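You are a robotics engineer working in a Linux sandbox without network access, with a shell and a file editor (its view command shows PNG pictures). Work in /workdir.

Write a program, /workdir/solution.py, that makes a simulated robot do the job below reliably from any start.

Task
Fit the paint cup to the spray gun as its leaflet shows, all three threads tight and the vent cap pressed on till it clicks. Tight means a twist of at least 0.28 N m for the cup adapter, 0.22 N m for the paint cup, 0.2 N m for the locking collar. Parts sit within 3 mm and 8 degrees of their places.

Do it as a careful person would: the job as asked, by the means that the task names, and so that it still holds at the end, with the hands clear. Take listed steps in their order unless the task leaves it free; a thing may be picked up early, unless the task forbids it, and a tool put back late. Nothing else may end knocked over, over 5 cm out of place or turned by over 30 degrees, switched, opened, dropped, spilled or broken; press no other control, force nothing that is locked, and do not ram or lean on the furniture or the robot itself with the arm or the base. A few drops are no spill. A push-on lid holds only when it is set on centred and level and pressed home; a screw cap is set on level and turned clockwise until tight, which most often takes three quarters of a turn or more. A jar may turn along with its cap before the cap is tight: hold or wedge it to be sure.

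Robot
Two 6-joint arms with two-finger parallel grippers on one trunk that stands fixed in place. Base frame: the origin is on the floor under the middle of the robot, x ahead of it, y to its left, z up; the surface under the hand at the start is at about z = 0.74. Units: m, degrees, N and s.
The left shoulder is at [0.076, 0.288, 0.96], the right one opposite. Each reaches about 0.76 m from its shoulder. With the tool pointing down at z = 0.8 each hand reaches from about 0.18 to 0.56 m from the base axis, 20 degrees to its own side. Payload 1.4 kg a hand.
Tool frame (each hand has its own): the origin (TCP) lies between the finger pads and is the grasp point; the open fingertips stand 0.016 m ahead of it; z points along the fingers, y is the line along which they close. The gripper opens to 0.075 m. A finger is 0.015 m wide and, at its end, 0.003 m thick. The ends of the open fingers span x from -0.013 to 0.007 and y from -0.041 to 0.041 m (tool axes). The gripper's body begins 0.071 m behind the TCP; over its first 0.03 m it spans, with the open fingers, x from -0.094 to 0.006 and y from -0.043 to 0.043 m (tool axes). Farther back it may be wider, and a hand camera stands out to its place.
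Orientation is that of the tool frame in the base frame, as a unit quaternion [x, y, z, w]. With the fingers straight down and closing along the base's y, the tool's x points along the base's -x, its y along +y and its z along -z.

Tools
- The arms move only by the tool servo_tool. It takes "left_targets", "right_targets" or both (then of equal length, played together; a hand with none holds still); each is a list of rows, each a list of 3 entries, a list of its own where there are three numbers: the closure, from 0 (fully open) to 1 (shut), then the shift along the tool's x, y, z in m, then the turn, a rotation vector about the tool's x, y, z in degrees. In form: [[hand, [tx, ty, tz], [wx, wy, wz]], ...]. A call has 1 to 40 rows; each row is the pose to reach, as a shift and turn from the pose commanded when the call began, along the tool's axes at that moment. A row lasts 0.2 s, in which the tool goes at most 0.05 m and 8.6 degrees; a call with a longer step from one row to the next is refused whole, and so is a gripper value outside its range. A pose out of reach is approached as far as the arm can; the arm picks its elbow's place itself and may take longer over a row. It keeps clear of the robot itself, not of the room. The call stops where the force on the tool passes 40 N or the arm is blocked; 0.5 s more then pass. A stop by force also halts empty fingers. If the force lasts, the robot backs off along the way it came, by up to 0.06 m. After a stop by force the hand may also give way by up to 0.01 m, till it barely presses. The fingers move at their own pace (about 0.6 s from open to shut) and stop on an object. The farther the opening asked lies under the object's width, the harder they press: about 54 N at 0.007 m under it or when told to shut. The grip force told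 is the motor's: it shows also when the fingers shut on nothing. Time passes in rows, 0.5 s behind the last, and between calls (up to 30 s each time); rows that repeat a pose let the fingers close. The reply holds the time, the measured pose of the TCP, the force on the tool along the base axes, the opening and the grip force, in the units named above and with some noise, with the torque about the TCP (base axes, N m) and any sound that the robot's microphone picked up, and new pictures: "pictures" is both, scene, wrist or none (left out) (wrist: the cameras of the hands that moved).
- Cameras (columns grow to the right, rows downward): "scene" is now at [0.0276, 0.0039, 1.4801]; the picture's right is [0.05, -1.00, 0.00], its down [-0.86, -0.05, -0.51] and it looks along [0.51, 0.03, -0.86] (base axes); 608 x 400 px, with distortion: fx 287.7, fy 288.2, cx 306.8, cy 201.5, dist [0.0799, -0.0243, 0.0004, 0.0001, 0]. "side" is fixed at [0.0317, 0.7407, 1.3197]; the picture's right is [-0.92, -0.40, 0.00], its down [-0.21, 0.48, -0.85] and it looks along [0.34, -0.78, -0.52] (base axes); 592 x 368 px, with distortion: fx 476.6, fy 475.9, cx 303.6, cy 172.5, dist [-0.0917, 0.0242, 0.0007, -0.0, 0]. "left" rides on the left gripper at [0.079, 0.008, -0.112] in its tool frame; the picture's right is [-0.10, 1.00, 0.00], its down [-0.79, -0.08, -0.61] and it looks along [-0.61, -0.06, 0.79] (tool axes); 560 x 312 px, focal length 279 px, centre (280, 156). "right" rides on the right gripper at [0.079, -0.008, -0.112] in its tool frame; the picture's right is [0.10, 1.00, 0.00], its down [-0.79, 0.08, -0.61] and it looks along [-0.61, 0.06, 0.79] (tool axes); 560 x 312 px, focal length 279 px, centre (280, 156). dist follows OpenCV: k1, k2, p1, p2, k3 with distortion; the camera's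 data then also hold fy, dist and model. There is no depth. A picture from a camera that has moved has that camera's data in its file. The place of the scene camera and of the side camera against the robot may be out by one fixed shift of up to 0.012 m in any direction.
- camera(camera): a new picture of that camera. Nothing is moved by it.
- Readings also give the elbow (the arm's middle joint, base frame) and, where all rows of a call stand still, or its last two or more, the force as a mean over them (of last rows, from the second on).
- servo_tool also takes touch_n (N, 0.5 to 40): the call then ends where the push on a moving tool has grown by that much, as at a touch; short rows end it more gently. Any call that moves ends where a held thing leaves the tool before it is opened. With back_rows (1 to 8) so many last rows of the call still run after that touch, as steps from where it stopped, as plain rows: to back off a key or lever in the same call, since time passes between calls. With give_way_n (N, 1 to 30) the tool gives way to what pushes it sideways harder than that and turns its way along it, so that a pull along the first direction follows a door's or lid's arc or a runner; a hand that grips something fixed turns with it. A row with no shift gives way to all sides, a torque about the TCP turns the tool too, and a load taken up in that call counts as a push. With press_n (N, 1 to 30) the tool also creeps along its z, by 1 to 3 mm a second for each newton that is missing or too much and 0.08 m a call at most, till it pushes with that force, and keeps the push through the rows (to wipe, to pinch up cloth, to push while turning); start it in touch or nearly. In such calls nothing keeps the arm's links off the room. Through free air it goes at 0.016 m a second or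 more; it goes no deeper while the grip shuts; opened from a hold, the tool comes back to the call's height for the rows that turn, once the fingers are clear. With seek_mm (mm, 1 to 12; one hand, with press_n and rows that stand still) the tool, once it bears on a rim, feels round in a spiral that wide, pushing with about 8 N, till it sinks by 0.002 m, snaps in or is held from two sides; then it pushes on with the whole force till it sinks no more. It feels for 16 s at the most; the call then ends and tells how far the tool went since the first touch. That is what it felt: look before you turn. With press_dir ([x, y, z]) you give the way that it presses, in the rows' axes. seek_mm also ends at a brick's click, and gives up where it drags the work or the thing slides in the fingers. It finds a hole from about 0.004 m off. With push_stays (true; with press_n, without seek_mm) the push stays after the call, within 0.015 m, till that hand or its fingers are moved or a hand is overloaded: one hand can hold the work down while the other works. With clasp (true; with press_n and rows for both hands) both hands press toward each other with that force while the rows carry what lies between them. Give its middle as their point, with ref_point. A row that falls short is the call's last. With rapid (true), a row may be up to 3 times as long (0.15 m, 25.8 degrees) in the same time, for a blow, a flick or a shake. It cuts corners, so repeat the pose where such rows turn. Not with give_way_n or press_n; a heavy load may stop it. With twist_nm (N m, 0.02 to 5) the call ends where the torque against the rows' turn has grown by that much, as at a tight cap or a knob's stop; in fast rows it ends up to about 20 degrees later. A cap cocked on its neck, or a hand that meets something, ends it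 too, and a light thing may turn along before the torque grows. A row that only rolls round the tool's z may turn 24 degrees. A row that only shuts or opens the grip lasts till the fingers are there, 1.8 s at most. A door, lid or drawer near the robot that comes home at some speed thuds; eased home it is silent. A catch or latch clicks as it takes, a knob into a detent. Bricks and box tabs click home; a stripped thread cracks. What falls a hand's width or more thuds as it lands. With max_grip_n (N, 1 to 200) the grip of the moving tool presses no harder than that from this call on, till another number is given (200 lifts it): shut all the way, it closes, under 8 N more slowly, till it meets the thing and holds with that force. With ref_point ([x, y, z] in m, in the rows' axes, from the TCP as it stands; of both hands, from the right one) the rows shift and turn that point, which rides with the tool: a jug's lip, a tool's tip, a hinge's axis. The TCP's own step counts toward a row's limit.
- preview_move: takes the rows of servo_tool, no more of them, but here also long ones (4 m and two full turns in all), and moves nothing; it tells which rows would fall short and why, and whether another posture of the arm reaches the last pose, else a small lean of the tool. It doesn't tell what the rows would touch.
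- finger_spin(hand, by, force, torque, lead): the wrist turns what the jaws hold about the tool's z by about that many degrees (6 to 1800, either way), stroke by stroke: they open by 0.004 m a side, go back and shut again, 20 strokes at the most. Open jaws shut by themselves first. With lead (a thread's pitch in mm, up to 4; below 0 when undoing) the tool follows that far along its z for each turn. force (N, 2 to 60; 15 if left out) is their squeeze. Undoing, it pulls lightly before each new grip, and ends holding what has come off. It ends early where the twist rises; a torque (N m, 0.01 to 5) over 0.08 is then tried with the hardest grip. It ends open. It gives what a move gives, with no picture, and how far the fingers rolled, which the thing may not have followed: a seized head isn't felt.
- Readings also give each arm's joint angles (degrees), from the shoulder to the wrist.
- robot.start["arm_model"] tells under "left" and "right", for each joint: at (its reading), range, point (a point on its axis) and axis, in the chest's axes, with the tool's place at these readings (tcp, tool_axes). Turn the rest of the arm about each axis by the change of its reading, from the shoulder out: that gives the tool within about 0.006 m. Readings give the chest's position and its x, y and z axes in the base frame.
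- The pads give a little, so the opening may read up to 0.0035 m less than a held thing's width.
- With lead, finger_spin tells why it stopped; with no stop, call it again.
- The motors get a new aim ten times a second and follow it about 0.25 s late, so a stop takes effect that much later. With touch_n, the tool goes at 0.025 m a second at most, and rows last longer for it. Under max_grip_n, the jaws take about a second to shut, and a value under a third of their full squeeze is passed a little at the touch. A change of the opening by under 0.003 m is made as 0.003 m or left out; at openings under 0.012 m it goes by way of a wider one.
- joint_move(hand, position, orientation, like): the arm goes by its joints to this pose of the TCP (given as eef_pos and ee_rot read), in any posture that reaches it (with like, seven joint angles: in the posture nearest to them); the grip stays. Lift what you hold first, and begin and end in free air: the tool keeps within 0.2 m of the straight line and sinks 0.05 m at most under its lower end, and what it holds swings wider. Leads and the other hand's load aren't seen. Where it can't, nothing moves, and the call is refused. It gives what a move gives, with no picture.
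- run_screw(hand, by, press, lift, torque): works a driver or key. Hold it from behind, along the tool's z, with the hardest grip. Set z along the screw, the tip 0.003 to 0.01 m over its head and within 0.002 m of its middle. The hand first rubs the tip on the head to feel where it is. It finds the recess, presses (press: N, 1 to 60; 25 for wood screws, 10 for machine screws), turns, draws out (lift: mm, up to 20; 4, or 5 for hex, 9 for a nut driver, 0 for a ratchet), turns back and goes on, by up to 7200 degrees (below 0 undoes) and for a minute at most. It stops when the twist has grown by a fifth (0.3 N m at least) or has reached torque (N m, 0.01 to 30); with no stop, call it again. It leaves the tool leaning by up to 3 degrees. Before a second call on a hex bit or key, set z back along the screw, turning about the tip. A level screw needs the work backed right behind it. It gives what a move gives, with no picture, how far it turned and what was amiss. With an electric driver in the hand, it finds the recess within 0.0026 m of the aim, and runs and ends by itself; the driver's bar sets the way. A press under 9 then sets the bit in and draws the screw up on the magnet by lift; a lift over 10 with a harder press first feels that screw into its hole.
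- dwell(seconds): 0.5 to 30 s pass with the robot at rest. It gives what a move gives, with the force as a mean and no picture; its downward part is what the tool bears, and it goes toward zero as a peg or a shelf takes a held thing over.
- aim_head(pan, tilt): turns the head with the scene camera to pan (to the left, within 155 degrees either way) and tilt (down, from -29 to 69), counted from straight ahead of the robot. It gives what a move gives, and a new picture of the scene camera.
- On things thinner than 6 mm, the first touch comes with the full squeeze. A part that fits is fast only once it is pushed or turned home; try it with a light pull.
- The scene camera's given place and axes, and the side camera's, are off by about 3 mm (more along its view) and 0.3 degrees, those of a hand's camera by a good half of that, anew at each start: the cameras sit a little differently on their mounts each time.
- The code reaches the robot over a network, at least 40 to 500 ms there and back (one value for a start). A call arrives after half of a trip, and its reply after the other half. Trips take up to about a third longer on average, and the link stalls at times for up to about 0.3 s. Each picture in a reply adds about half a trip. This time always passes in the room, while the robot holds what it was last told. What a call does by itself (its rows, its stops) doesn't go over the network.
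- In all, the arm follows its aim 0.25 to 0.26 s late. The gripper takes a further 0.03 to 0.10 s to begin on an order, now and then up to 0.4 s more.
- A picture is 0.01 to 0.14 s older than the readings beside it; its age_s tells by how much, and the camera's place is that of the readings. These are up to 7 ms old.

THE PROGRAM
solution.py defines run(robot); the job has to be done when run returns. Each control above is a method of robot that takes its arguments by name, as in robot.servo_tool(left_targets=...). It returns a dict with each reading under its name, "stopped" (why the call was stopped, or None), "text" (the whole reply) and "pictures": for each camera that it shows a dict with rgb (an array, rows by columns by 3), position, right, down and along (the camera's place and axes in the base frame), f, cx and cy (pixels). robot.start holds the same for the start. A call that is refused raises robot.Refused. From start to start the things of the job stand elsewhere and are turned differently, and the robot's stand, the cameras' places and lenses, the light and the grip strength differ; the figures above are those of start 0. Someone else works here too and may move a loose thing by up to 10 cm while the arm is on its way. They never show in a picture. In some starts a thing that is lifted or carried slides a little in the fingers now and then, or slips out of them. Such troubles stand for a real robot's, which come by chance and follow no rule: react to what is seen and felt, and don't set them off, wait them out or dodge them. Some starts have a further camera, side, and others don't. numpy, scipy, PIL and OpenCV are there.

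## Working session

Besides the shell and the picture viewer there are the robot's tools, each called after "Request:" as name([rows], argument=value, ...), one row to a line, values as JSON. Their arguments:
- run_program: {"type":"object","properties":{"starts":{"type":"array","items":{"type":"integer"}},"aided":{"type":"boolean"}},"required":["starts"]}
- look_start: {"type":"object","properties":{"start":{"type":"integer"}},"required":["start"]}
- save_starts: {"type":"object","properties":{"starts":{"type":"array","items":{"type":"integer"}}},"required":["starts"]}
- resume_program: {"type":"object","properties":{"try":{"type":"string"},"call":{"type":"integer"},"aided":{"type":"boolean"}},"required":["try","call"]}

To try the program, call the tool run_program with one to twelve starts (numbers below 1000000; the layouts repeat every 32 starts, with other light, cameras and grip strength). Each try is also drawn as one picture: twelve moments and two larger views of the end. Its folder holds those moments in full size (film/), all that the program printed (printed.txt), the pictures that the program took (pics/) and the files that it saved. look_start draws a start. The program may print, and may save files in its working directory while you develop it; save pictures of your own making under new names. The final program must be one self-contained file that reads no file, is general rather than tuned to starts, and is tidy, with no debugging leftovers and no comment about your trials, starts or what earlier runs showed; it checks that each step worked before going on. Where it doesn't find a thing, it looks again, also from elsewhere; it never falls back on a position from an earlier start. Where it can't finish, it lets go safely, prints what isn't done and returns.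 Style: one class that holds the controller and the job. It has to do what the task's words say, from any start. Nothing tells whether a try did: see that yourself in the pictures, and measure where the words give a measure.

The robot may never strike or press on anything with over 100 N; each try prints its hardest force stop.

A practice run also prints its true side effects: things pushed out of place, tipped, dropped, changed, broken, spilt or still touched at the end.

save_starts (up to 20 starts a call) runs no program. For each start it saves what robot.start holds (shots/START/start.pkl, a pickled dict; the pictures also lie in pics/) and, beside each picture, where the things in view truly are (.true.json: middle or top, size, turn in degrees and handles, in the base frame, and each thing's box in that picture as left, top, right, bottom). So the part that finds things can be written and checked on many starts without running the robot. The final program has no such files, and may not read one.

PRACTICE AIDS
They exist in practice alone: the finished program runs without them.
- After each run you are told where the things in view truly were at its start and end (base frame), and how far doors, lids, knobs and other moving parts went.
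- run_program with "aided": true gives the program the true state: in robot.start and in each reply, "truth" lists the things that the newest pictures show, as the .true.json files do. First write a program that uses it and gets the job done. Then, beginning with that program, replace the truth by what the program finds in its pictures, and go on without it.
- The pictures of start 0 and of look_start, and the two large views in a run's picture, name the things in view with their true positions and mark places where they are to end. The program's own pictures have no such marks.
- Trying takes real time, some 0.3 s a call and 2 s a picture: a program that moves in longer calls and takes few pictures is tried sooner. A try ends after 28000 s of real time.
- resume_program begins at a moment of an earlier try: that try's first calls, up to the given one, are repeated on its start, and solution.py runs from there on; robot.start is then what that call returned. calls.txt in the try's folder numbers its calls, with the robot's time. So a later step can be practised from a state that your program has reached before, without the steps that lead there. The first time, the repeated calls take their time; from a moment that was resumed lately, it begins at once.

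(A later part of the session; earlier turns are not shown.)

```bash
cd /workdir && sed -n 420,830p job.py
```

```text
            if len(points) > 150 and support > 0.25:
                self.map_room(inlet, find_heading(views, inlet), points)
                return views
        raise Setback("the spray gun was not found")

    def map_room(self, inlet, heading, points):
        """Put in the board, the leaflet, the robot's trunk, the gun in its stand and a fence at each side."""
        axes, foot = about(2, heading), inlet.origin - INLET_OVER_BOARD * UP
        self.stack, self.table = [inlet, body(SPIGOT, inlet.origin, inlet.axis)], foot[2] - BOARD_THICKNESS
        self.board = box((*BOARD_LOW, -0.05), (*BOARD_HIGH, 0), foot, axes)
        self.blocks += [self.board, find_leaflet(points, foot), box((-0.4, -0.4, 0), (0.145, 0.4, 0.882)),
                        *(box(low, high, foot, axes) for low, high in np.array(GUN_BOXES + FENCES) / 1000)]

    # ------------------------------------------------------------ finding the parts

    def spot(self, name, views, near=None):
        """Note a part's best pose in these views, anywhere or near a place; returns how sure that is."""
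        shape, others = PARTS[name].shape, self.obstacles(but=name)
        spots = likely_spots(shape, views, self.blocks, others)
        if near is not None:
            spots = [near] + [spot for spot in spots if np.linalg.norm(spot - near) < 0.06][:4]
        thing, before = find_part(shape, spots, views, self.board, others), self.loose.pop(name, None)
        self.note("spot", name, thing, views, near is not None)
        if thing is None or thing.score < POSSIBLE:
            return 0.0
        head = before.axis if before else unit(thing.origin - self.board.centre)
        if shape.two_way and thing.axis @ (UP + 0.5 * head) < 0:
            thing.origin, thing.axis = thing.origin + shape.high * thing.axis, -thing.axis
        self.loose[name] = thing
        return thing.score

    def locate(self, name):
        """Measure a loose part from close by, and return the views; where it isn't found, search ever wider."""
        inlet, wide = self.stack[0].origin, []
        last = [np.r_[middle(self.loose[name])[:2], self.table + 0.02]] if name in self.loose else []
        sweep = [inlet + (x, y, -0.09) for y in (0.3, 0.1, -0.1, -0.3) for x in (-0.1, 0.1)]
        for targets, span, count in ((last, 0.28, 3), (sweep, 0.3, 1), (sweep, 0.22, 2), ([], 0, 0)):
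            if name in self.loose:
                place = middle(self.loose[name])
                close = self.look_down_on(place, 0.19)
                if self.spot(name, close, place) > LIKELY:
                    return close
                wide += close
            for target in targets:
                wide += self.look_down_on(target, span, count)
            if targets:
                self.spot(name, wide)
        raise Setback(f"the {name} was not found")

    def gone(self, views):
        """The loose parts that these views should show, and don't."""
        names = []
        for name, thing in self.loose.items():
            near, copy = best_views(thing, views, 2), body(thing.shape, thing.origin, thing.axis)
            edges = [seen_outline(thing, view, self.obstacles(but=name)) for view in near]
            near = [view for view, edge in zip(near, edges) if len(edge.points) > max(30, 0.7 * edge.whole)]
            if near and search([copy], near, 0.008, self.obstacles(but=name)) < POSSIBLE:
                names.append(name)
        return names

    def take_stock(self, views):
        unsure = [name for name in PLAINEST_FIRST if self.spot(name, views) < SURE]
        for name in unsure:
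            with suppress(Setback):
                self.locate(name)

    # ------------------------------------------------------------ planning grips

    def seat(self, name, rise=0.0):
        """Where a part belongs on the gun, or so far over that."""
        inlet = self.stack[0]
        return body(PARTS[name].shape, inlet.origin + (PARTS[name].seat + rise) * inlet.axis, inlet.axis)

    def obstacles_at(self, name):
        """What will stand on the gun and on the table when it is a part's turn."""
        names, turn = list(PARTS), list(PARTS).index(name)
        return [*self.stack[:2], *map(self.seat, names[:turn]),
                *(self.loose[later] for later in names[turn + 1:] if later in self.loose)]

    def grounded(self, thing):
        """A body, let down or raised onto the ground where it seems to be nearly on that."""
        gap = height_over_ground(thing, self.board)
        return body(thing.shape, thing.origin - gap * (-0.009 < gap < 0.012) * UP, thing.axis)

    def grip_costs(self, grips, thing, play, things, bearings=BEARINGS):
        """How awkward it is to hold a body, by hand, grip and bearing; infinite where the arm cannot."""
        row, bearing = combinations(np.arange(len(grips)), bearings)
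        places, axes = poses_round(thing, bearing, grips.pitch[row], grips.level[row])
        lean, costs = np.degrees(np.arcsin(np.abs(axes[:, 2, 1]))), np.full((2, len(row)), np.inf)
        for cost, hand in zip(costs, SIDE):
            index = np.flatnonzero((axes[:, 2, 2] < 0.1) & (lean < 60))
            q, lifted = (self.solve(hand, places[index] + rise * UP, axes[index]) for rise in (0, 0.03))
            slack = np.minimum(self.slack(hand, q), self.slack(hand, lifted))
            index, q, slack = index[slack > 2], q[slack > 2], slack[slack > 2]
            widths = np.minimum(2 * grips.radius[row[index]] + play, OPEN)
            balls = self.balls(hand, q, widths)
            clear = (balls[..., 2] - BALL_RADII).min(1) > self.table - 0.003
            index, q, slack, balls = index[clear], q[clear], slack[clear], balls[clear]
            gaps = self.room_distance(balls, things) - BALL_RADII
            own = self.body_clearance(hand, q, widths[clear], other=False)
            tips, rest = gaps[:, FINGERTIPS].min(1), gaps[:, ~FINGERTIPS].min(1)
            cramped = (2 * shortfall(rest, 0.015) + 5 * shortfall(rest, 0.005) + 2 * shortfall(tips, 0.002)
                       + 2 * shortfall(own, 0.012))
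            strained = (shortfall(slack, 15) + 2 * shortfall(slack, 5) + 8 * shortfall(40, lean[index] + 1)
                        + lean[index] / 30 + 6 * np.maximum(-SIDE[hand] * places[index, 1] - 0.12, 0))
            cost[index] = np.where((tips > -0.003) & (rest > 0.001) & (own > 0.002), cramped + strained, np.inf)
        return costs.reshape(2, len(grips), len(bearings))

    def seating_costs(self, name, grips):
        """How awkward it is to hold a part on and over its seat, by hand, grip and bearing."""
        kit, costs = PARTS[name], np.full((2, len(grips), len(BEARINGS)), np.inf)
        costs[:, grips.seats] = np.maximum(*(self.grip_costs(grips[grips.seats], self.seat(name, rise), RELEASE_PLAY,
                                                             self.obstacles_at(name)) for rise in (0, kit.entry)))
        return costs

    def resting_places(self, name):
        """Poses in which a part could be set down, standing or lying, on roomy spots of the board in easy reach."""
        shape, points, spots = PARTS[name].shape, table_grid(self.table + BOARD_THICKNESS + 0.005), []
        room = (self.board.half - np.abs((points - self.board.centre) @ self.board.axes))[:, :2].min(1) + 0.015
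        for block in self.blocks[1:]:
            room = np.minimum(room, box_distance(block, points))
        for thing in self.obstacles(but=name):
            room = np.minimum(room, np.linalg.norm((points - middle(thing))[:, :2], axis=1) - thing.shape.reach)
        for side in (1, -1, 1, -1):
            reach = np.linalg.norm((points - arm_base(side))[:, :2], axis=1)
            best = np.argmax(np.minimum(room, shape.reach + 0.05) - 0.15 * np.abs(reach - 0.33))
            if room[best] > shape.reach + 0.012:
                spots.append(points[best])
            room[np.linalg.norm(points - points[best], axis=1) < 0.07] = 0
        return [posed(shape, spot, axis, self.board) for spot in spots for axis in (UP, -UP, *cone(UP, 90, 8))]

    def picking_cost(self, name, things):
        return self.grip_costs(PARTS[name].grips, self.grounded(self.loose[name]), PICK_PLAY, things).min()

    def hindrance(self, name):
        """The loose neighbour that had better be moved before a part is picked up, or None."""
        if self.picking_cost(name, self.obstacles(but=name)) <= self.picking_cost(name, self.stack) + HEMMED_IN:
            return None
        gaps = {other: np.linalg.norm(middle(thing) - middle(self.loose[name])) for other, thing in self.loose.items()}
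        nearest = sorted(gaps, key=gaps.get)[1:4]
        return min(nearest, key=lambda other: self.picking_cost(name, self.obstacles(but=(name, other))))

    def detours(self, name, firmness, fitting):
        """Places to set a part down, and the cost of getting it onto the gun by way of each, by hand and grip."""
        kit, places, onward = PARTS[name], self.resting_places(name), fitting
        if not places:
            return [None], np.full((1, *fitting.shape), np.inf)
        handling = np.array([self.grip_costs(kit.grips, place, PICK_PLAY, self.obstacles_at(name)).min(2)
                             for place in places])
        unsteady = np.array([place.axis[2] < 0.5 for place in places]) * (3 if kit.shape.high > kit.shape.radius else 6)
        leaving = handling + REGRIP + unsteady[:, None, None]
        for _ in range(3):
            through = leaving + (handling + firmness + onward).min((1, 2))[:, None, None]
            onward = np.minimum(fitting, through.min(0))
        return places, through

    def plan_grip(self, name, onto_gun):
        """How to pick a part up: to fit it at once, or, where that is harder, as the first of a few moves
        that leave it where and how it can be fitted from."""
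        grips, thing, others = PARTS[name].grips, self.grounded(self.loose[name]), self.obstacles(but=name)
        wide, narrow = (self.grip_costs(grips, thing, play, others) for play in (PICK_PLAY, TIGHT_PLAY))
        frames = poses_round(thing, BEARINGS, grips.pitch[:, None], 0.0)[1]
        eyes = pinch_place(thing, frames, grips.level[:, None]) + frames @ CAMERA_PLACE
        blind = np.any([behind_box(eyes.reshape(-1, 3), middle(thing), block) for block in self.blocks[1:]], axis=0)
        picking = 2 * np.minimum(wide, narrow + 2.5) + 4 * blind.reshape(eyes.shape[:2])
        for failed in self.shunned:
            picking[list(SIDE).index(failed.hand)] += 4 * np.exp(3 * (np.einsum("...ij,ij", frames, failed.axes) - 3))
        firmness = 3 * shortfall(grips.contact, 0.014) + 8 * shortfall(grips.contact, 0.005)
        seating = self.seating_costs(name, grips)
        fitting = (seating.min(2) + shortfall(np.isfinite(seating).sum(2), 10) + np.abs(grips.pitch) / 60
                   + 8 * (grips.pitch < 0))
        lifting = picking.min(2) + firmness
        total, goal = lifting + (fitting if onto_gun else np.inf), None
        if total.min() > lifting.min() + REGRIP + (firmness + fitting).min():
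            places, through = self.detours(name, firmness, fitting)
            if (lifting + through).min() < total.min():
                total = lifting + through.min(0)
                goal = places[through.reshape(len(places), -1)[:, total.argmin()].argmin()]
        if not np.isfinite(total).any():
            raise NoWay(f"neither hand can get at the {name}")
        arm, row = np.unravel_index(total.argmin(), total.shape)
        best = arm, row, picking[arm, row].argmin()
        self.last_grip = Record(name=name, hand=list(SIDE)[arm], way=grips[row:row + 1], radius=grips.radius[row],
                                axes=frames[best[1:]], goal=goal,
                                play=PICK_PLAY if wide[best] < narrow[best] + 2.5 else TIGHT_PLAY)
        self.note("plan", self.last_grip, total.min(), picking[best])
        return self.last_grip

    def plan_drag(self, name):
        """The hand, the pose that hooks into a part's mouth, and a clear way along the ground to an easy grip."""
        thing, others, plans = self.grounded(self.loose[name]), self.obstacles(but=name), []
        frames = pointing(*combinations(np.arange(-120, 121, 10), np.arange(0, 51, 5), np.arange(-120, 121, 10)))
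        places = middle(thing) + (thing.shape.middle - 0.002) * UP - frames @ HOOK
        fits = distance(thing, places[:, None] + hand_balls(0.0) @ np.swapaxes(frames, 1, 2)) - HAND_BALLS[:, 3]
        frames, places = frames[fits.min(1) > 0.002], places[fits.min(1) > 0.002]
        for shift in 0.09 * np.array(cone(UP, 90, 16) if len(places) and abs(thing.axis[2]) > 0.9 else []):
            way = np.linspace(0, 1, 5)[:, None, None] * shift
            room = self.room_distance(rim_points(thing) + way + 0.008 * UP, others).min(1)
            end = body(thing.shape, thing.origin + shift, thing.axis)
            if room.min() < min(room[0], 0.005) - 0.001 or abs(height_over_ground(end, self.board)) > 0.003:
                continue
            cost = self.grip_costs(PARTS[name].grips, end, PICK_PLAY, others).min()
            for hand in SIDE:
                q = self.solve(hand, places + np.r_[way, [[0.025 * UP]]], np.broadcast_to(frames, (6, *frames.shape)))
                for i in np.flatnonzero(self.slack(hand, q).min(0) > 4):
                    gaps = self.room_distance(self.balls(hand, q[:, i], 0.0), others) - BALL_RADII
                    gap = gaps[:, ~FINGERTIPS].min()
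                    if gap > 0.004 and np.isfinite(cost):
                        plans.append(Record(hand=hand, place=places[i], axes=frames[i], shift=shift,
                                            cost=cost - 300 * gap))
        if not plans:
            raise NoWay(f"neither hand can get at the {name}")
        return min(plans, key=lambda plan: plan.cost)

    def plan_turning(self, name):
        """The grip that turns a part on the gun best, with its first bearing and how far it can go clockwise."""
        grips, bearings = PARTS[name].grips, np.arange(0, 360, 5.0)
        grips = grips[grips.seats & (grips.pitch >= 0) & (grips.pitch <= 70)]
        free = np.isfinite(self.grip_costs(grips, self.seat(name), RELEASE_PLAY, self.obstacles_at(name), bearings))
        arcs = 5.0 * np.cumprod([np.roll(free, steps, axis=2) for steps in range(41)], axis=0)[1:].sum(0)
        awkward = grips.pitch / 20 + 2 * shortfall(grips.contact, 0.016) - grips.level
        merit = 2 * np.log(arcs + 1e-3) - awkward[:, None]
        arm, row, first = np.unravel_index(merit.argmax(), merit.shape)
        return Record(name=name, hand=list(SIDE)[arm], pitch=grips.pitch[row], level=grips.level[row],
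                      radius=grips.radius[row], first=bearings[first], arc=arcs[arm, row, first])

    # ------------------------------------------------------------ picking up and setting down

    def sight(self, hand, things, others, views, lean):
        """Place bodies anew in a hand's own picture, unless they are hidden in that; earlier views help to tell
        how far away they are. Returns whether they are still there."""
        own, before = self.look(hand), middle(things[-1])
        edges = [seen_outline(thing, own, others) for thing in things]
        if sum(len(edge.points) for edge in edges) < 0.2 * sum(edge.whole for edge in edges):
            return True
        score = search(things, [own], 0.01, others)
        own.slack, seen = 0.0002, group(things, 0.004, lean)
        seen.first_pivot = before
        for view in views:
            view.slack = 0.002
        fit([seen], [own, *views], (4, 3, 2, 2, 1.5), others, np.outer([0] + [1] * len(views), before - seen.pivot))
        self.note("sight", score, seen, [own, *views])
        return score > 0.27

    def grasp(self, grip, views):
        """Pinch a loose part."""
        hand, thing, way = grip.hand, self.loose[grip.name], grip.way[0]
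        opening = min(OPEN, 2 * grip.radius + grip.play)
        place = pinch_place(self.grounded(thing), grip.axes, way.level)
        self.park(OTHER[hand])
        self.closure[hand] = 1 - opening / OPEN
        self.travel(hand, place + self.way_out(hand, place, grip.axes, opening), grip.axes)
        planned = thing.axis
        if not self.sight(hand, [thing], self.obstacles(but=grip.name), views, 2):
            raise Setback(f"the {grip.name} is no longer where it was")
        axes = rot(swing(planned, thing.axis)) @ grip.axes
        tips = pinch_place(self.grounded(thing), axes, way.level) + hand_balls(opening) @ axes.T
        sunk = (HAND_BALLS[:, 3] - np.minimum(box_distance(self.board, tips), tips[:, 2] - self.table)).max()
        self.approach(hand, pinch_place(thing, axes, way.level) + np.clip(sunk, 0, 0.003) * UP, axes)
        self.set_opening(hand, 0, CARRY_GRIP)
        self.show(hand, "shut")
        if abs(self.width(hand) - 2 * grip.radius + 0.001) > 0.004:
            self.set_opening(hand, opening)
            raise Setback(f"the fingers missed the {grip.name}")
        grip.thing = in_tool(self.loose.pop(grip.name), *self.pose(hand))
        grip.thing.origin[1], grip.thing.axis = 0, unit(grip.thing.axis * [1, 0, 1])
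        self.held[hand] = grip

    def check_grip(self, hand, watching=()):
        """Measure whether the held part has slid or turned, in its own hand's view, which is returned,
        and in any views that watch it."""
        own, (place, axes), others = self.look(hand), self.pose(hand), self.obstacles()

        def tried(start, drop, degrees):
            thing = body(start.shape, start.origin - drop * UP, start.axis)
            displace([thing], 0, rot(np.radians(degrees) * axes[:, 1]), place + axes @ PINCH)
            thing.score = search([thing], [own], 0.007, others) - 3 * drop - 0.008 * abs(degrees)
            if watching:
                thing.score += best_shift([([thing], view, 1) for view in watching], 0.009, [thing, *others])[1]
            return thing

        thing = self.in_hand(hand)
        for changes in ([(drop, 0) for drop in np.arange(0, 0.6 * thing.shape.high, 0.007)],
                        [(0, degrees) for degrees in range(-32, 33, 8)]):
            thing = max((tried(thing, *change) for change in changes), key=lambda one: one.score)
        self.note("grip", hand, thing, own, watching)
        self.held[hand].thing = in_tool(thing, place, axes)
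        return own

    def require_firm_hold(self, hand):
        self.check_grip(hand)
        grip = self.held[hand]
        if abs((PINCH - grip.thing.origin) @ grip.thing.axis - grip.way.level[0]) > 0.012:
            raise Setback(f"the {grip.name} has slid in the fingers")

    def carry(self, hand, goal, costs):
        """Bring the held part to a pose, with the hand at the cheapest bearing that it can get to."""
        thing, way = self.held[hand].thing, self.held[hand].way[0]
        for i in np.argsort(costs)[:min(6, np.isfinite(costs).sum())]:
            axes = poses_round(goal, BEARINGS[i], way.pitch, way.level)[1]
            axes = rot(swing(axes @ thing.axis, goal.axis)) @ axes
            place = goal.origin - axes @ thing.origin
            if self.slack(hand, self.solve(hand, place, axes)) > 1:
                with suppress(NoWay):
                    return self.travel(hand, place, axes)
        raise NoWay(f"the {self.held[hand].name} cannot be carried there")

    def lower(self, hand, down, height, centre=None):
        """Lower the held part from about this height until it stops following, on a line through a centre."""
        beyond = 0.0
        for _ in range(24):
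            before, drop = self.in_hand(hand).origin, float(np.clip(height / 2, 0.003, 0.01))
            aside = np.zeros(3) if centre is None else centre - before - ((centre - before) @ down) * down
            self.slide(hand, drop * down + 0.6 * aside * (np.linalg.norm(aside) > 0.0005), step=0.002)
            sunk = (self.in_hand(hand).origin - before) @ down
            height, beyond = height - sunk, max(0.0, beyond + drop - sunk)
            self.show(hand, f"sink {beyond * 1000:.1f}")
            if beyond > 0.009 or (beyond > 0.004 and self.reply[hand + "_ft_force"] @ down < -3):
                break

    def set_down(self, hand):
        """Set the held part on the board: where that was planned, or else wherever it is easiest."""
        grip, arm = self.held[hand], list(SIDE).index(hand)
        options = [(self.grip_costs(grip.way, goal, PICK_PLAY, self.obstacles())[arm, 0], goal)
                   for goal in ([grip.goal] if grip.goal else self.resting_places(grip.name))]
        grip.goal = None
        self.park(OTHER[hand])
        for costs, goal in sorted(options, key=lambda one: one[0].min() - 3 * one[1].axis[2]):
            with suppress(NoWay):
                self.carry(hand, body(goal.shape, goal.origin + 0.025 * UP, goal.axis), costs)
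                break
        else:
            raise NoWay(f"the {grip.name} cannot be set down")
        own = self.check_grip(hand)
        thing = self.in_hand(hand)
        fit([group([thing], 0.001, 5)], [own], (3, 2, 2, 1.5))
        grip.thing = in_tool(thing, *self.pose(hand))
        self.slide(hand, goal.origin + 0.015 * UP - thing.origin, swing(thing.axis, goal.axis), thing.origin, 0.005)
        self.lower(hand, -UP, 0.012)
        self.let_go(hand, grip.radius)
        self.withdraw(hand)

    def drag_out(self, name, views):
        """Hook the shut fingers into an open part that no grip gets at, and drag it to where one does."""
        thing, others, plan = self.loose[name], self.obstacles(but=name), self.plan_drag(name)
        self.park(OTHER[plan.hand])
        self.closure[plan.hand] = 1.0
        self.travel(plan.hand, plan.place + 0.025 * UP, plan.axes)
        before = thing.origin
        if not self.sight(plan.hand, [thing], others, views, 2):
            raise Setback(f"the {name} is no longer where it was")
        self.approach(plan.hand, plan.place + thing.origin - before, plan.axes)
        self.slide(plan.hand, plan.shift, step=0.006)
        thing.origin = thing.origin + plan.shift - 0.008 * unit(plan.shift)
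        self.slide(plan.hand, -0.006 * unit(plan.shift))
        self.slide(plan.hand, 0.03 * UP, step=0.008)

    def fetch(self, name, onto_gun=True):
        """Find a part and lift it, moving and regripping it first where the hand could not fit it as it lies."""
        for attempt in range(7):
            self.empty_hands()
            views = self.locate(name)
            for other in set(self.gone(views)) - {name}:
                with suppress(Setback):
                    self.locate(other)
            neighbour = self.hindrance(name) if onto_gun and attempt < 2 else None
            if neighbour:
                self.note("aside", neighbour)
                self.move_aside(neighbour)
                continue
            try:
                grip = self.plan_grip(name, onto_gun)
            except NoWay:
                self.drag_out(name, views)
                continue
            self.grasp(grip, views)
            self.slide(grip.hand, 0.006 * UP, step=0.003)
            self.withdraw(grip.hand)
            self.require_firm_hold(grip.hand)
            if grip.goal is None:
                return grip.hand
            self.set_down(grip.hand)
            if not onto_gun:
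                return None
        raise Setback(f"the {name} could not be gripped the right way up")

    def move_aside(self, name):
        """Take a part to a roomy spot of the board."""
        try:
            self.fetch(name, onto_gun=False)
        except Setback as setback:
            self.recover(setback)

    def clear_the_way(self):
        """Move now the parts that would be hard to get at once the cup stands on the gun."""
        for name in [name for name in list(PARTS)[4:] if name in self.loose]:
            now, later = (self.picking_cost(name, things)
                          for things in (self.obstacles(but=name), self.obstacles_at(name)))
            self.note("later", name, now, later)
            if later > now + HEMMED_IN:
                self.move_aside(name)

    # ------------------------------------------------------------ setting a part on the gun

    def offset(self, name, thing):
        """Where a body's foot is from a part's seat: sideways, and how high; and by how many degrees it leans."""
        seat = self.seat(name)
        off = thing.origin - seat.origin
        return off - (off @ seat.axis) * seat.axis, off @ seat.axis, degrees_between(thing.axis, seat.axis)

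    def headroom(self, name):
```

```bash
cd /workdir && sed -n 830,1250p job.py
```

```text
    def headroom(self, name):
        """The height over its seat at which a part clears everything on the gun."""
        inlet = self.stack[0]
        return max((top.origin - inlet.origin) @ inlet.axis + top.shape.high for top in self.stack) - PARTS[name].seat

    def bring(self, name, hand):
        """Carry the held part to just over the gun, with the hand on its own side."""
        way, hover = self.held[hand].way, self.headroom(name) + 0.01
        hinges = poses_round(self.seat(name), BEARINGS, way.pitch[0], way.level[0])[1][:, :, 1]
        costs = self.seating_costs(name, way)[list(SIDE).index(hand), 0] - hinges @ pointing(-45 * SIDE[hand], 0)[:, 1]
        try:
            self.carry(hand, self.seat(name, hover + 0.35 * PARTS[name].shape.high), costs)
        except NoWay:
            self.carry(hand, self.seat(name, hover), costs)
        self.require_firm_hold(hand)
        side, height, _ = self.offset(name, self.in_hand(hand))
        self.slide(hand, (hover - height) * UP - side, step=0.005)

    def watch(self, name, hand):
        """Measure the held part against the gun: in its own hand's camera, and from two sides in the other's."""
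        watching = self.look_round([OTHER[hand]], self.in_hand(hand).origin, 0.19, 12)
        if not watching:
            raise Setback(f"the {name} cannot be watched in this grip")
        for view in watching:
            view.eye = view.eye - best_shift([(self.stack, view, 1)], 0.008, [self.in_hand(hand), *self.stack])[0]
        own, thing = self.check_grip(hand, watching), self.in_hand(hand)
        line_up(thing, self.stack, own, watching, 0.009)
        self.held[hand].thing = in_tool(thing, *self.pose(hand))
        self.note("line", name, thing, [own, *watching], hand)
        if len(watching) < 2 and self.held[hand].way.pitch[0] < 0:
            raise Setback(f"the {name} cannot be watched from two sides in this grip")
        return self.offset(name, thing)

    def steer(self, name, hand, rise):
        """Move the held part, upright, to a height over its seat."""
        thing, goal = self.in_hand(hand), self.seat(name, rise)
        turn, shift = swing(thing.axis, goal.axis), goal.origin - thing.origin
        step = max(0.001, np.linalg.norm(shift) / 6)
        if self.slide(hand, shift, turn * (np.linalg.norm(turn) > 0.008), thing.origin, step) == TOO_FAR:
            raise NoWay(f"the {name} cannot be held upright over the gun in this grip")
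        return self.offset(name, self.in_hand(hand))

    def hover(self, name, hand):
        """Bring the held part to just over the mouth of its mate."""
        entry, height = PARTS[name].entry, self.offset(name, self.in_hand(hand))[1]
        self.steer(name, hand, max(entry + 0.005, min(height, self.headroom(name) + 0.003)))
        for _ in range(2):
            side, height, _ = self.steer(name, hand, entry + 0.002)
            self.show(hand, "  hover")
            if np.linalg.norm(side) < 0.0006 and height < entry + 0.0035:
                break

    def dab(self, name, hand, level, count):
        """Dab the held part on what it meets at this height, lifting and aiming anew, until it slips past."""
        up = self.stack[0].axis
        side, height, _ = self.offset(name, self.in_hand(hand))
        self.slide(hand, -(height - level + 0.005) * up - 0.5 * side, step=0.001)
        for left in range(count - 1, -1, -1):
            side, height, _ = self.offset(name, self.in_hand(hand))
            if height > level - 0.002 and (self.read_pose(hand)[0] - self.aim[hand][0]) @ up < 0.003:
                self.slide(hand, -0.003 * up, step=0.001)
                side, height, _ = self.offset(name, self.in_hand(hand))
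            self.show(hand, f"dab {left}")
            if height < level - 0.002:
                return True
            place, axes = self.aim[hand]
            rises = (0.005, 0.009, 0.009, 0.006, 0.004, 0.002, 0.001, 0.0) if left else (0.005, 0.01)
            self.play(hand, [(place - 0.5 * side + rise * up, axes) for rise in rises])
        return False

    def set_on(self, name, hand):
        """Line the held part up with its mate, let it slip in as far as it goes, and let go."""
        kit, lowered = PARTS[name], 0
        for _ in range(14):
            side, height, lean = self.watch(name, hand)
            inside = height < kit.entry - 0.0015 and np.linalg.norm(side) < 0.004
            if inside and (height < kit.proud + 0.003 or lowered > 3):
                self.let_go(hand, self.held[hand].radius)
                return self.withdraw(hand)
            if inside:
                self.steer(name, hand, height)
                if lowered > 1 and not self.dab(name, hand, height, 4):
                    lowered += 0.5
                    continue
            elif np.linalg.norm(side) > 0.007 or lean > 6:
                self.slide(hand, max(0.0, self.headroom(name) + 0.008 - height) * UP, step=0.005)
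                self.steer(name, hand, self.headroom(name) + 0.008)
                continue
            else:
                self.hover(name, hand)
                if not self.dab(name, hand, kit.entry, 10):
                    continue
            self.lower(hand, -self.stack[0].axis, self.offset(name, self.in_hand(hand))[1], self.stack[0].origin)
            self.relax(hand)
            lowered += 1
        raise Setback(f"the {name} does not slip onto its mate")

    def inspect(self, name, hand):
        """Measure how a part sits on the gun, and return the views; none if it is not there."""
        kit, under = PARTS[name], self.seat(name, PARTS[name].proud)
        if name in self.loose and np.linalg.norm(self.offset(name, self.loose[name])[0]) > 0.06:
            return []
        views = self.look_round([hand, OTHER[hand]], under.origin + 0.7 * kit.shape.high * UP, 0.19, 20)
        if not views:
            raise NoWay("neither hand can look at the gun")
        search(self.stack, views, 0.008, [under])
        tried = [self.seat(name, rise) for rise in np.arange(0, self.headroom(name) + 0.004, 0.004)]
        thing = max(tried, key=lambda thing: search([thing], views, 0.003, self.stack))
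        groups = [group(self.stack, 0.002, 0.7), group([thing], 0.002, 4)]
        groups[0].first_axis = UP
        fit(groups, views, (3, 2, 2, 1.5, 1.5))
        thing.score = rating(thing, views, self.stack)
        if thing.score < (LIKELY if self.is_in(name, thing) else SURE):
            tipped = find_part(kit.shape, [middle(self.seat(name, kit.entry))], views, None, self.stack)
            thing = tipped if tipped and tipped.score > thing.score else thing
        self.note("inspect", name, thing, views)
        if thing.score < LIKELY:
            return []
        self.loose[name] = thing
        return views

    def is_in(self, name, thing):
        """Whether a part has slipped onto its mate as far as it goes without being screwed or pressed."""
        side, rise, lean = self.offset(name, thing)
        return rise < PARTS[name].proud + 0.002 and np.linalg.norm(side) < 0.004 and lean < 20

    # ------------------------------------------------------------ screwing and pressing

    def twist(self, hand, count=1):
        """The torque about the gun's axis with which the gripped part resists a clockwise turn."""
        inlet, torques = self.stack[0], []
        for reading in range(count):
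            if reading:
                self.call("dwell", seconds=0.5)
            leverage = np.cross(self.pose(hand)[0] - inlet.origin, self.reply[hand + "_ft_force"])
            torques.append((self.reply[hand + "_torque"] + leverage) @ inlet.axis)
        return np.mean(torques)

    def swivel(self, hand, degrees, **options):
        """Turn a hand about the gun's axis, anticlockwise."""
        inlet = self.stack[0]
        return self.slide(hand, np.zeros(3), np.radians(degrees) * inlet.axis, inlet.origin, **options)

    def room_to_turn(self, plan):
        (u, v), hinge = across(self.stack[0].axis), self.pose(plan.hand)[1][:, 1]
        return (np.degrees(np.arctan2(-hinge @ u, hinge @ v)) - plan.first + plan.arc + 60) % 360 - 60

    def draw_near(self, name, hand, pose_at, views):
        """Come up to a part on the gun, checking where it is from close by; `pose_at` gives the tool's pose for it."""
        self.park(OTHER[hand])
        place, axes = pose_at()
        self.travel(hand, place + self.way_out(hand, place, axes, OPEN * (1 - self.closure[hand])), axes)
        if not self.sight(hand, [*self.stack, self.loose[name]], [], views, 0.3):
            raise Setback("the gun is no longer where it was")
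        self.approach(hand, *pose_at())

    def take_hold(self, plan, force, rise):
        """Turn the open hand back to its first bearing and grip the part there."""
        self.swivel(plan.hand, plan.arc - self.room_to_turn(plan))
        self.settle(plan.hand, *poses_round(self.seat(plan.name, rise), plan.first, plan.pitch, plan.level), 0.0015)
        self.set_opening(plan.hand, 0, force)
        if abs(self.width(plan.hand) - 2 * plan.radius + 0.001) > 0.004:
            self.let_go(plan.hand, plan.radius)
            raise Setback(f"the {plan.name} is not where it should be on the gun")

    def screw(self, plan, rise, views):
        """Run a part down its thread with a light grip, then tighten it in small steps with a firm one."""
        kit, hand, turned, idle, held = PARTS[plan.name], plan.hand, 0.0, [0.05], 0
        self.note("turning", plan)
        if plan.arc < 20:
            raise NoWay(f"neither hand can turn the {plan.name}")
        self.closure[hand] = 1 - min(1, (2 * plan.radius + RELEASE_PLAY) / OPEN)
        self.draw_near(plan.name, hand, lambda: poses_round(self.seat(plan.name, rise), plan.first - plan.arc / 2,
                                                            plan.pitch, plan.level), views)
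        for _ in range(6 + int(360 * (kit.turns + 1) / plan.arc)):
            if not held:
                self.take_hold(plan, SPIN_GRIP, max(0.0, rise - kit.proud * turned / (360 * kit.turns)))
                self.slide(hand, -0.003 * self.stack[0].axis)
                room = self.room_to_turn(plan)
                snug = self.swivel(hand, -room, twist_nm=0.1)
                turned += room - self.room_to_turn(plan)
                idle += [] if snug else [self.twist(hand)]
                self.show(hand, f"turn {turned:.0f} tw {self.twist(hand):.2f}")
                self.let_go(hand, plan.radius)
                if not snug and turned < 360 * kit.turns + 30:
                    continue
            twist = self.tighten(plan, AMPLE * kit.twist, np.clip(np.median(idle), 0.03, 0.1))
            held = held + 1 if twist > kit.twist else 0
            if twist >= AMPLE * kit.twist or held > 1:
                return self.withdraw(hand)
        raise Setback(f"the {plan.name} turns without getting tight")

    def tighten(self, plan, wanted, friction):
        """Turn a part on until it resists with the wanted twist or the stroke ends; returns the twist it bore."""
        hand, twists = plan.hand, [0.0] * 5
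        self.take_hold(plan, FULL_GRIP if plan.radius < 0.02 else FIRM_GRIP, 0.0)
        while twists[-1] < wanted and self.room_to_turn(plan) > max(3, plan.arc - 70):
            self.swivel(hand, -float(np.clip((0.35 - twists[-1]) / 0.06, 1.5, 4)))
            twist = self.twist(hand) - friction
            twists.append(self.twist(hand, 4 if twist > wanted - 0.05 else 2) - friction if twist > 0.15 else twist)
            self.show(hand, f"tight {plan.arc - self.room_to_turn(plan):.1f} tw {twists[-1] + friction:.2f}")
        self.let_go(hand, plan.radius)
        return twists[-1] if twists[-1] >= wanted else sorted(twists)[-5]

    def press_home(self, name, hand, views):
        """Push a part down with the shut fingertips, harder and harder until it clicks."""
        def top():
            return self.seat(name, PARTS[name].shape.high).origin

        rise = self.offset(name, self.loose[name])[1]
        frames = pointing(*combinations(np.arange(-100, 101, 10), np.arange(10, 70, 2.5)))
        q = self.solve(hand, top() + 0.02 * UP - frames @ PUSHING_TIP, frames)
        cost = -frames[:, 2, 2] ** 2 + 0.1 * shortfall(self.slack(hand, q), 15)
        axes = frames[np.argmin(cost + 9 * ((self.slack(hand, q) < 6) | (self.clearance(hand, q, 0) < 0.005)))]
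        self.closure[hand] = 1.0
        self.draw_near(name, hand, lambda: (top() + (rise + 0.002) * UP - axes @ PUSHING_TIP, axes), views)
        place = top() - axes @ PUSHING_TIP
        for force in range(3, 31, 3):
            stopped = self.lean_on(hand, place, axes, np.outer([force - 2, force - 1, force, force], -UP), PUSHING_TIP)
            self.show(hand, f"press {force} {(self.pose(hand)[0] + self.pose(hand)[1] @ PUSHING_TIP - top()) * 1000}")
            if stopped or (self.clicked and force >= 15):
                break
        if not stopped:
            self.lean_on(hand, place, axes, np.outer(np.arange(force, -1, -3), -UP), PUSHING_TIP)
        self.slide(hand, 0.03 * UP, step=0.008)

    # ------------------------------------------------------------ the steps

    def recover(self, setback):
        """After a setback, leave both hands empty and in free air."""
        print(f"Setback: {setback}.")
        self.note("SETBACK", setback)
        with suppress(Setback):
            self.empty_hands()
        for hand in SIDE:
            with suppress(Setback):
                if self.clearance(hand, self.joints(hand), self.width(hand)) < 0.012:
                    self.withdraw(hand)

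    def empty_hands(self):
        """Let go of a held part on the gun if it is in its mate, and otherwise set it down on the board."""
        for hand, grip in [(hand, grip) for hand, grip in self.held.items() if grip]:
            side, height, _ = self.offset(grip.name, self.in_hand(hand))
            if np.linalg.norm(side) < 0.004 and height < PARTS[grip.name].entry - 0.0015:
                self.let_go(hand, grip.radius)
                continue
            if np.linalg.norm(side) < 0.05:
                self.slide(hand, max(0.0, self.headroom(grip.name) + 0.015 - height) * UP, step=0.005)
            self.set_down(hand)

    def fit_part(self, name):
        """Take a part from wherever it is to its seat, and make it fast there."""
        kit, plan = PARTS[name], self.plan_turning(name)
        begun, fast, self.clicked, self.shunned = False, not (kit.twist or kit.clicks), False, []
        for _ in range(14):
            if self.reply["clock"] > PATIENCE:
                break
            try:
                self.last_grip = None
                self.empty_hands()
                views = self.inspect(name, plan.hand) if begun else []
                if not views:
                    begun = True
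                    hand = self.fetch(name)
                    self.bring(name, hand)
                    self.set_on(name, hand)
                    continue
                rise, fast = self.offset(name, self.loose[name])[1], fast or (kit.clicks and self.clicked)
                if not self.is_in(name, self.loose[name]):
                    grip = self.plan_grip(name, onto_gun=True)
                    self.grasp(grip, views)
                    if not grip.goal:
                        self.set_on(name, grip.hand)
                elif fast and rise < 0.002:
                    del self.loose[name]
                    return self.stack.append(self.seat(name))
                elif kit.twist:
                    self.screw(plan, max(rise, 0.0), views)
                    fast = True
                else:
                    self.press_home(name, plan.hand, views)
            except Setback as setback:
                self.shunned += [self.last_grip] if self.last_grip else []
                self.recover(setback)
        raise Setback(f"the {name} could not be fitted")

    def run(self):
        to_do = list(PARTS)
        try:
            self.take_stock(self.survey())
            self.clear_the_way()
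            while to_do:
                self.fit_part(to_do[0])
                print(f"The {to_do.pop(0)} is fitted.")
                self.checkpoint()
        except Setback as setback:
            self.recover(setback)
            print(f"Not done: {', '.join(to_do)}.")
        for hand in SIDE:
            with suppress(Setback):
                self.park(hand)
```

```bash
cd /workdir && cat lg.sh; grep -n "SETBACK\|plan \|grip \|line \|spot cup liner" runs/032_start522/log.txt | tail -60 | cut -c1-230
```

```text
#!/bin/bash
# compact log: lg.sh run [from] [to] [width]
awk -v a=${2:-0} -v b=${3:-99999} '{n=substr($1,2)+0; if(n>=a&&n<=b) print}' runs/$1/log.txt | sed -E 's/ tcp \[[^]]*\]//; s/ +/ /g; s/\[ /[/g; s/, / /g; s/; the commanded pose is now the measured one//; s/ age 0//; s/ part lag/ lag/' | cut -c1-${4:-190}
14:[62 131] plan ring left r 11 pitch 0 level 8.7 contact 5.0 play 20 cost 0.0/2.1 z [   0.8   -0.2 -100. ] 
17:[71 157] grip own 0.65 0 0.7 vs truth [ 3.8 -2.2 -2.4] tilt 0 age 0
18:[74 163] grip own 0.55 0 1.4 vs truth [ 4.2  0.  -2.3] tilt 1 age 0
19:[82 180] line ring own 0.92 0 0.0 at [-2.3 -0.3 29.5] lean 1.9 gun [0.2 0.2] vs truth [-0.  -0.2  0.5] tilt 1 age 0
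28:[100 217] line ring own 0.80 0 1.2 at [-0.   0.3  0.3] lean 0.1 gun [0.2 0.3] vs truth [-0.   0.3  0.3] tilt 2 age 0
32:[117 250] plan adapter left r 13 pitch 0 level 8.0 contact 11.5 play 20 cost 0.0/0.6 z [  -1.     0.5 -100. ] 
35:[127 274] grip own 0.53 0 1.6 vs truth [-5.2  0.2  3.3] tilt 1 age 0
36:[130 280] grip own 0.50 0 1.6 vs truth [-0.8  0.3 -0.3] tilt 1 age 0
37:[138 296] line adapter own 0.80 0 0.7 at [ 1.9 -1.8 18.9] lean 0.4 gun [0.3 0.1] vs truth [ 1.1 -0.7 -0.1] tilt 1 age 0
44:[153 322] line adapter own 0.80 0 0.0 at [-0.  -0.5  3.2] lean 0.4 gun [-0.1  0.2] vs truth [ 1.  -0.4  0.2] tilt 1 age 0
75:[276 558] plan filter left r 6 pitch 0 level 19.0 contact 10.0 play 20 cost 0.0/1.1 z [  -0.9    0.1 -100. ] 
78:[285 579] grip own 0.50 0 0.7 vs truth [-4.3 -0.7  1.8] tilt 1 age 0
79:[288 584] grip own 0.41 0 0.7 vs truth [-1.1 -0.4  1.8] tilt 1 age 0
80:[296 599] line filter own 0.64 0 0.0 at [ 1.6 -0.4 21.9] lean 0.4 gun [ 0.3 -0.3] vs truth [ 0.8 -0.6 -0.1] tilt 1 age 0
87:[311 627] line filter own 0.55 0 0.0 at [-0.6 -0.5 -0.1] lean 0.7 gun [ 0.3 -0.3] vs truth [-0.3 -1.6 -0.1] tilt 1 age 0
91:[328 661] plan cup left r 26 pitch 10 level 33.1 contact 27.5 play 20 cost 0.0/0.2 z [  5.1  16.1 -98.6] 
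94:[337 689] grip own 0.41 0 2.6 vs truth [-2.3 -3.2  2.9] tilt 0 age 0
95:[340 696] grip own 0.52 0 1.7 vs truth [-0.8 -0.9  1.3] tilt 1 age 0
96:[348 712] line cup own 0.80 0 1.0 at [ 2.2 -0.3 30.9] lean 0.8 gun [ 0.2 -0. ] vs truth [ 0.6 -0.8 -0.1] tilt 1 age 0
109:[370 759] line cup own 0.98 0 0.0 at [-2.9  0.2 14.2] lean 0.2 gun [ 0.6 -0.2] vs truth [ 0.7 -0.9 -0.8] tilt 1 age 0
118:[387 790] line cup own 1.01 0 1.0 at [-0.4  0.2  3.4] lean 0.3 gun [ 0.3 -0.3] vs truth [ 1.1 -0.  -0.6] tilt 0 age 0
144:[486 981] plan liner left r 26 pitch 20 level 43.0 contact 8.0 play 20 cost 0.0/1.6 z [  6.9  -0.2 -99.8] 
147:[497 1006] grip own 0.52 0 3.6 vs truth [ 0.2  0.5 -5. ] tilt 16 age 0
148:[500 1012] grip own 0.42 0 1.0 vs truth [ 3.7 -4.1 -2.8] tilt 1 age 0
149:[508 1027] line liner own 0.72 0 0.0 at [-3.5  0.4 49.5] lean 0.4 gun [ 0.6 -0.2] vs truth [ 1.6 -2.   1. ] tilt 1 age 0
161:[528 1071] line liner own 0.55 0 3.8 at [-4.8  3.6 38.2] lean 0.5 gun [ 0.6 -0.2] vs truth [ 1.3 -0.6  2.7] tilt 9 age 0
174:[549 1116] line liner own 0.31 0 6.3 at [-5.9  2.9 30.5] lean 1.4 gun [ 0.7 -0.2] vs truth [ 5. -5. -8.] tilt 37 age 0
180:[563 1144] line liner own 0.37 8 24.2 at [  8.7 -13.7  -2.6] lean 11.8 gun [ 0.4 -0.3] vs truth [  5.   -9.8 -33.6] tilt 40 age 0
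181:[572 1165] line liner own 0.31 0 3.6 at [ 4.7 -4.6 43. ] lean 2.4 gun [ 0.9 -0.1] vs truth [  5.5  -8.4 -34.5] tilt 50 age 0
191:[590 1200] line liner own 0.41 0 1.0 at [ 3.6 -4.9  0. ] lean 4.2 gun [ 0.8 -0.1] vs truth [  6.2 -10.  -36.5] tilt 49 age 0
202:[608 1236] line liner own 0.44 0 7.0 at [ 1.4 -2.5 -9.2] lean 0.8 gun [0.8 0.2] vs truth [  5.3 -10.  -47.8] tilt 53 age 0
204:[619 1257] plan liner right r 26 pitch 50 level 44.2 contact 9.5 play 20 cost 1.4/3.2 z [ 12.   36.6 -92.3] 
207:[634 1296] line liner own 0.75 0 6.2 at [-7.7 13.  40.2] lean 60.7 gun [0.4 0.1] vs truth [ 1.4 -0.7  0.2] tilt 59 age 0
208:[636 1302] SETBACK the cup liner cannot be held upright over the gun in this grip
209:[638 1306] SETBACK the left arm found no clear way
210:[640 1312] SETBACK the left arm found no clear way
211:[642 1317] SETBACK the left arm found no clear way
212:[644 1323] SETBACK the left arm found no clear way
213:[646 1329] SETBACK the left arm found no clear way
214:[653 1353] grip own 0.35 0 0.0 vs truth [ 1.5  1.4 -0. ] tilt 2 age 0
226:[673 1383] plan liner right r 26 pitch 50 level 44.2 contact 9.5 play 20 cost 0.0/1.8 z [ 65.   37.7 -66. ] 
229:[682 1413] grip own 0.28 0 1.7 vs truth [-1.8 -1.9  0.4] tilt 0 age 0
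231:[684 1417] SETBACK the cup liner slipped out of the fingers
```

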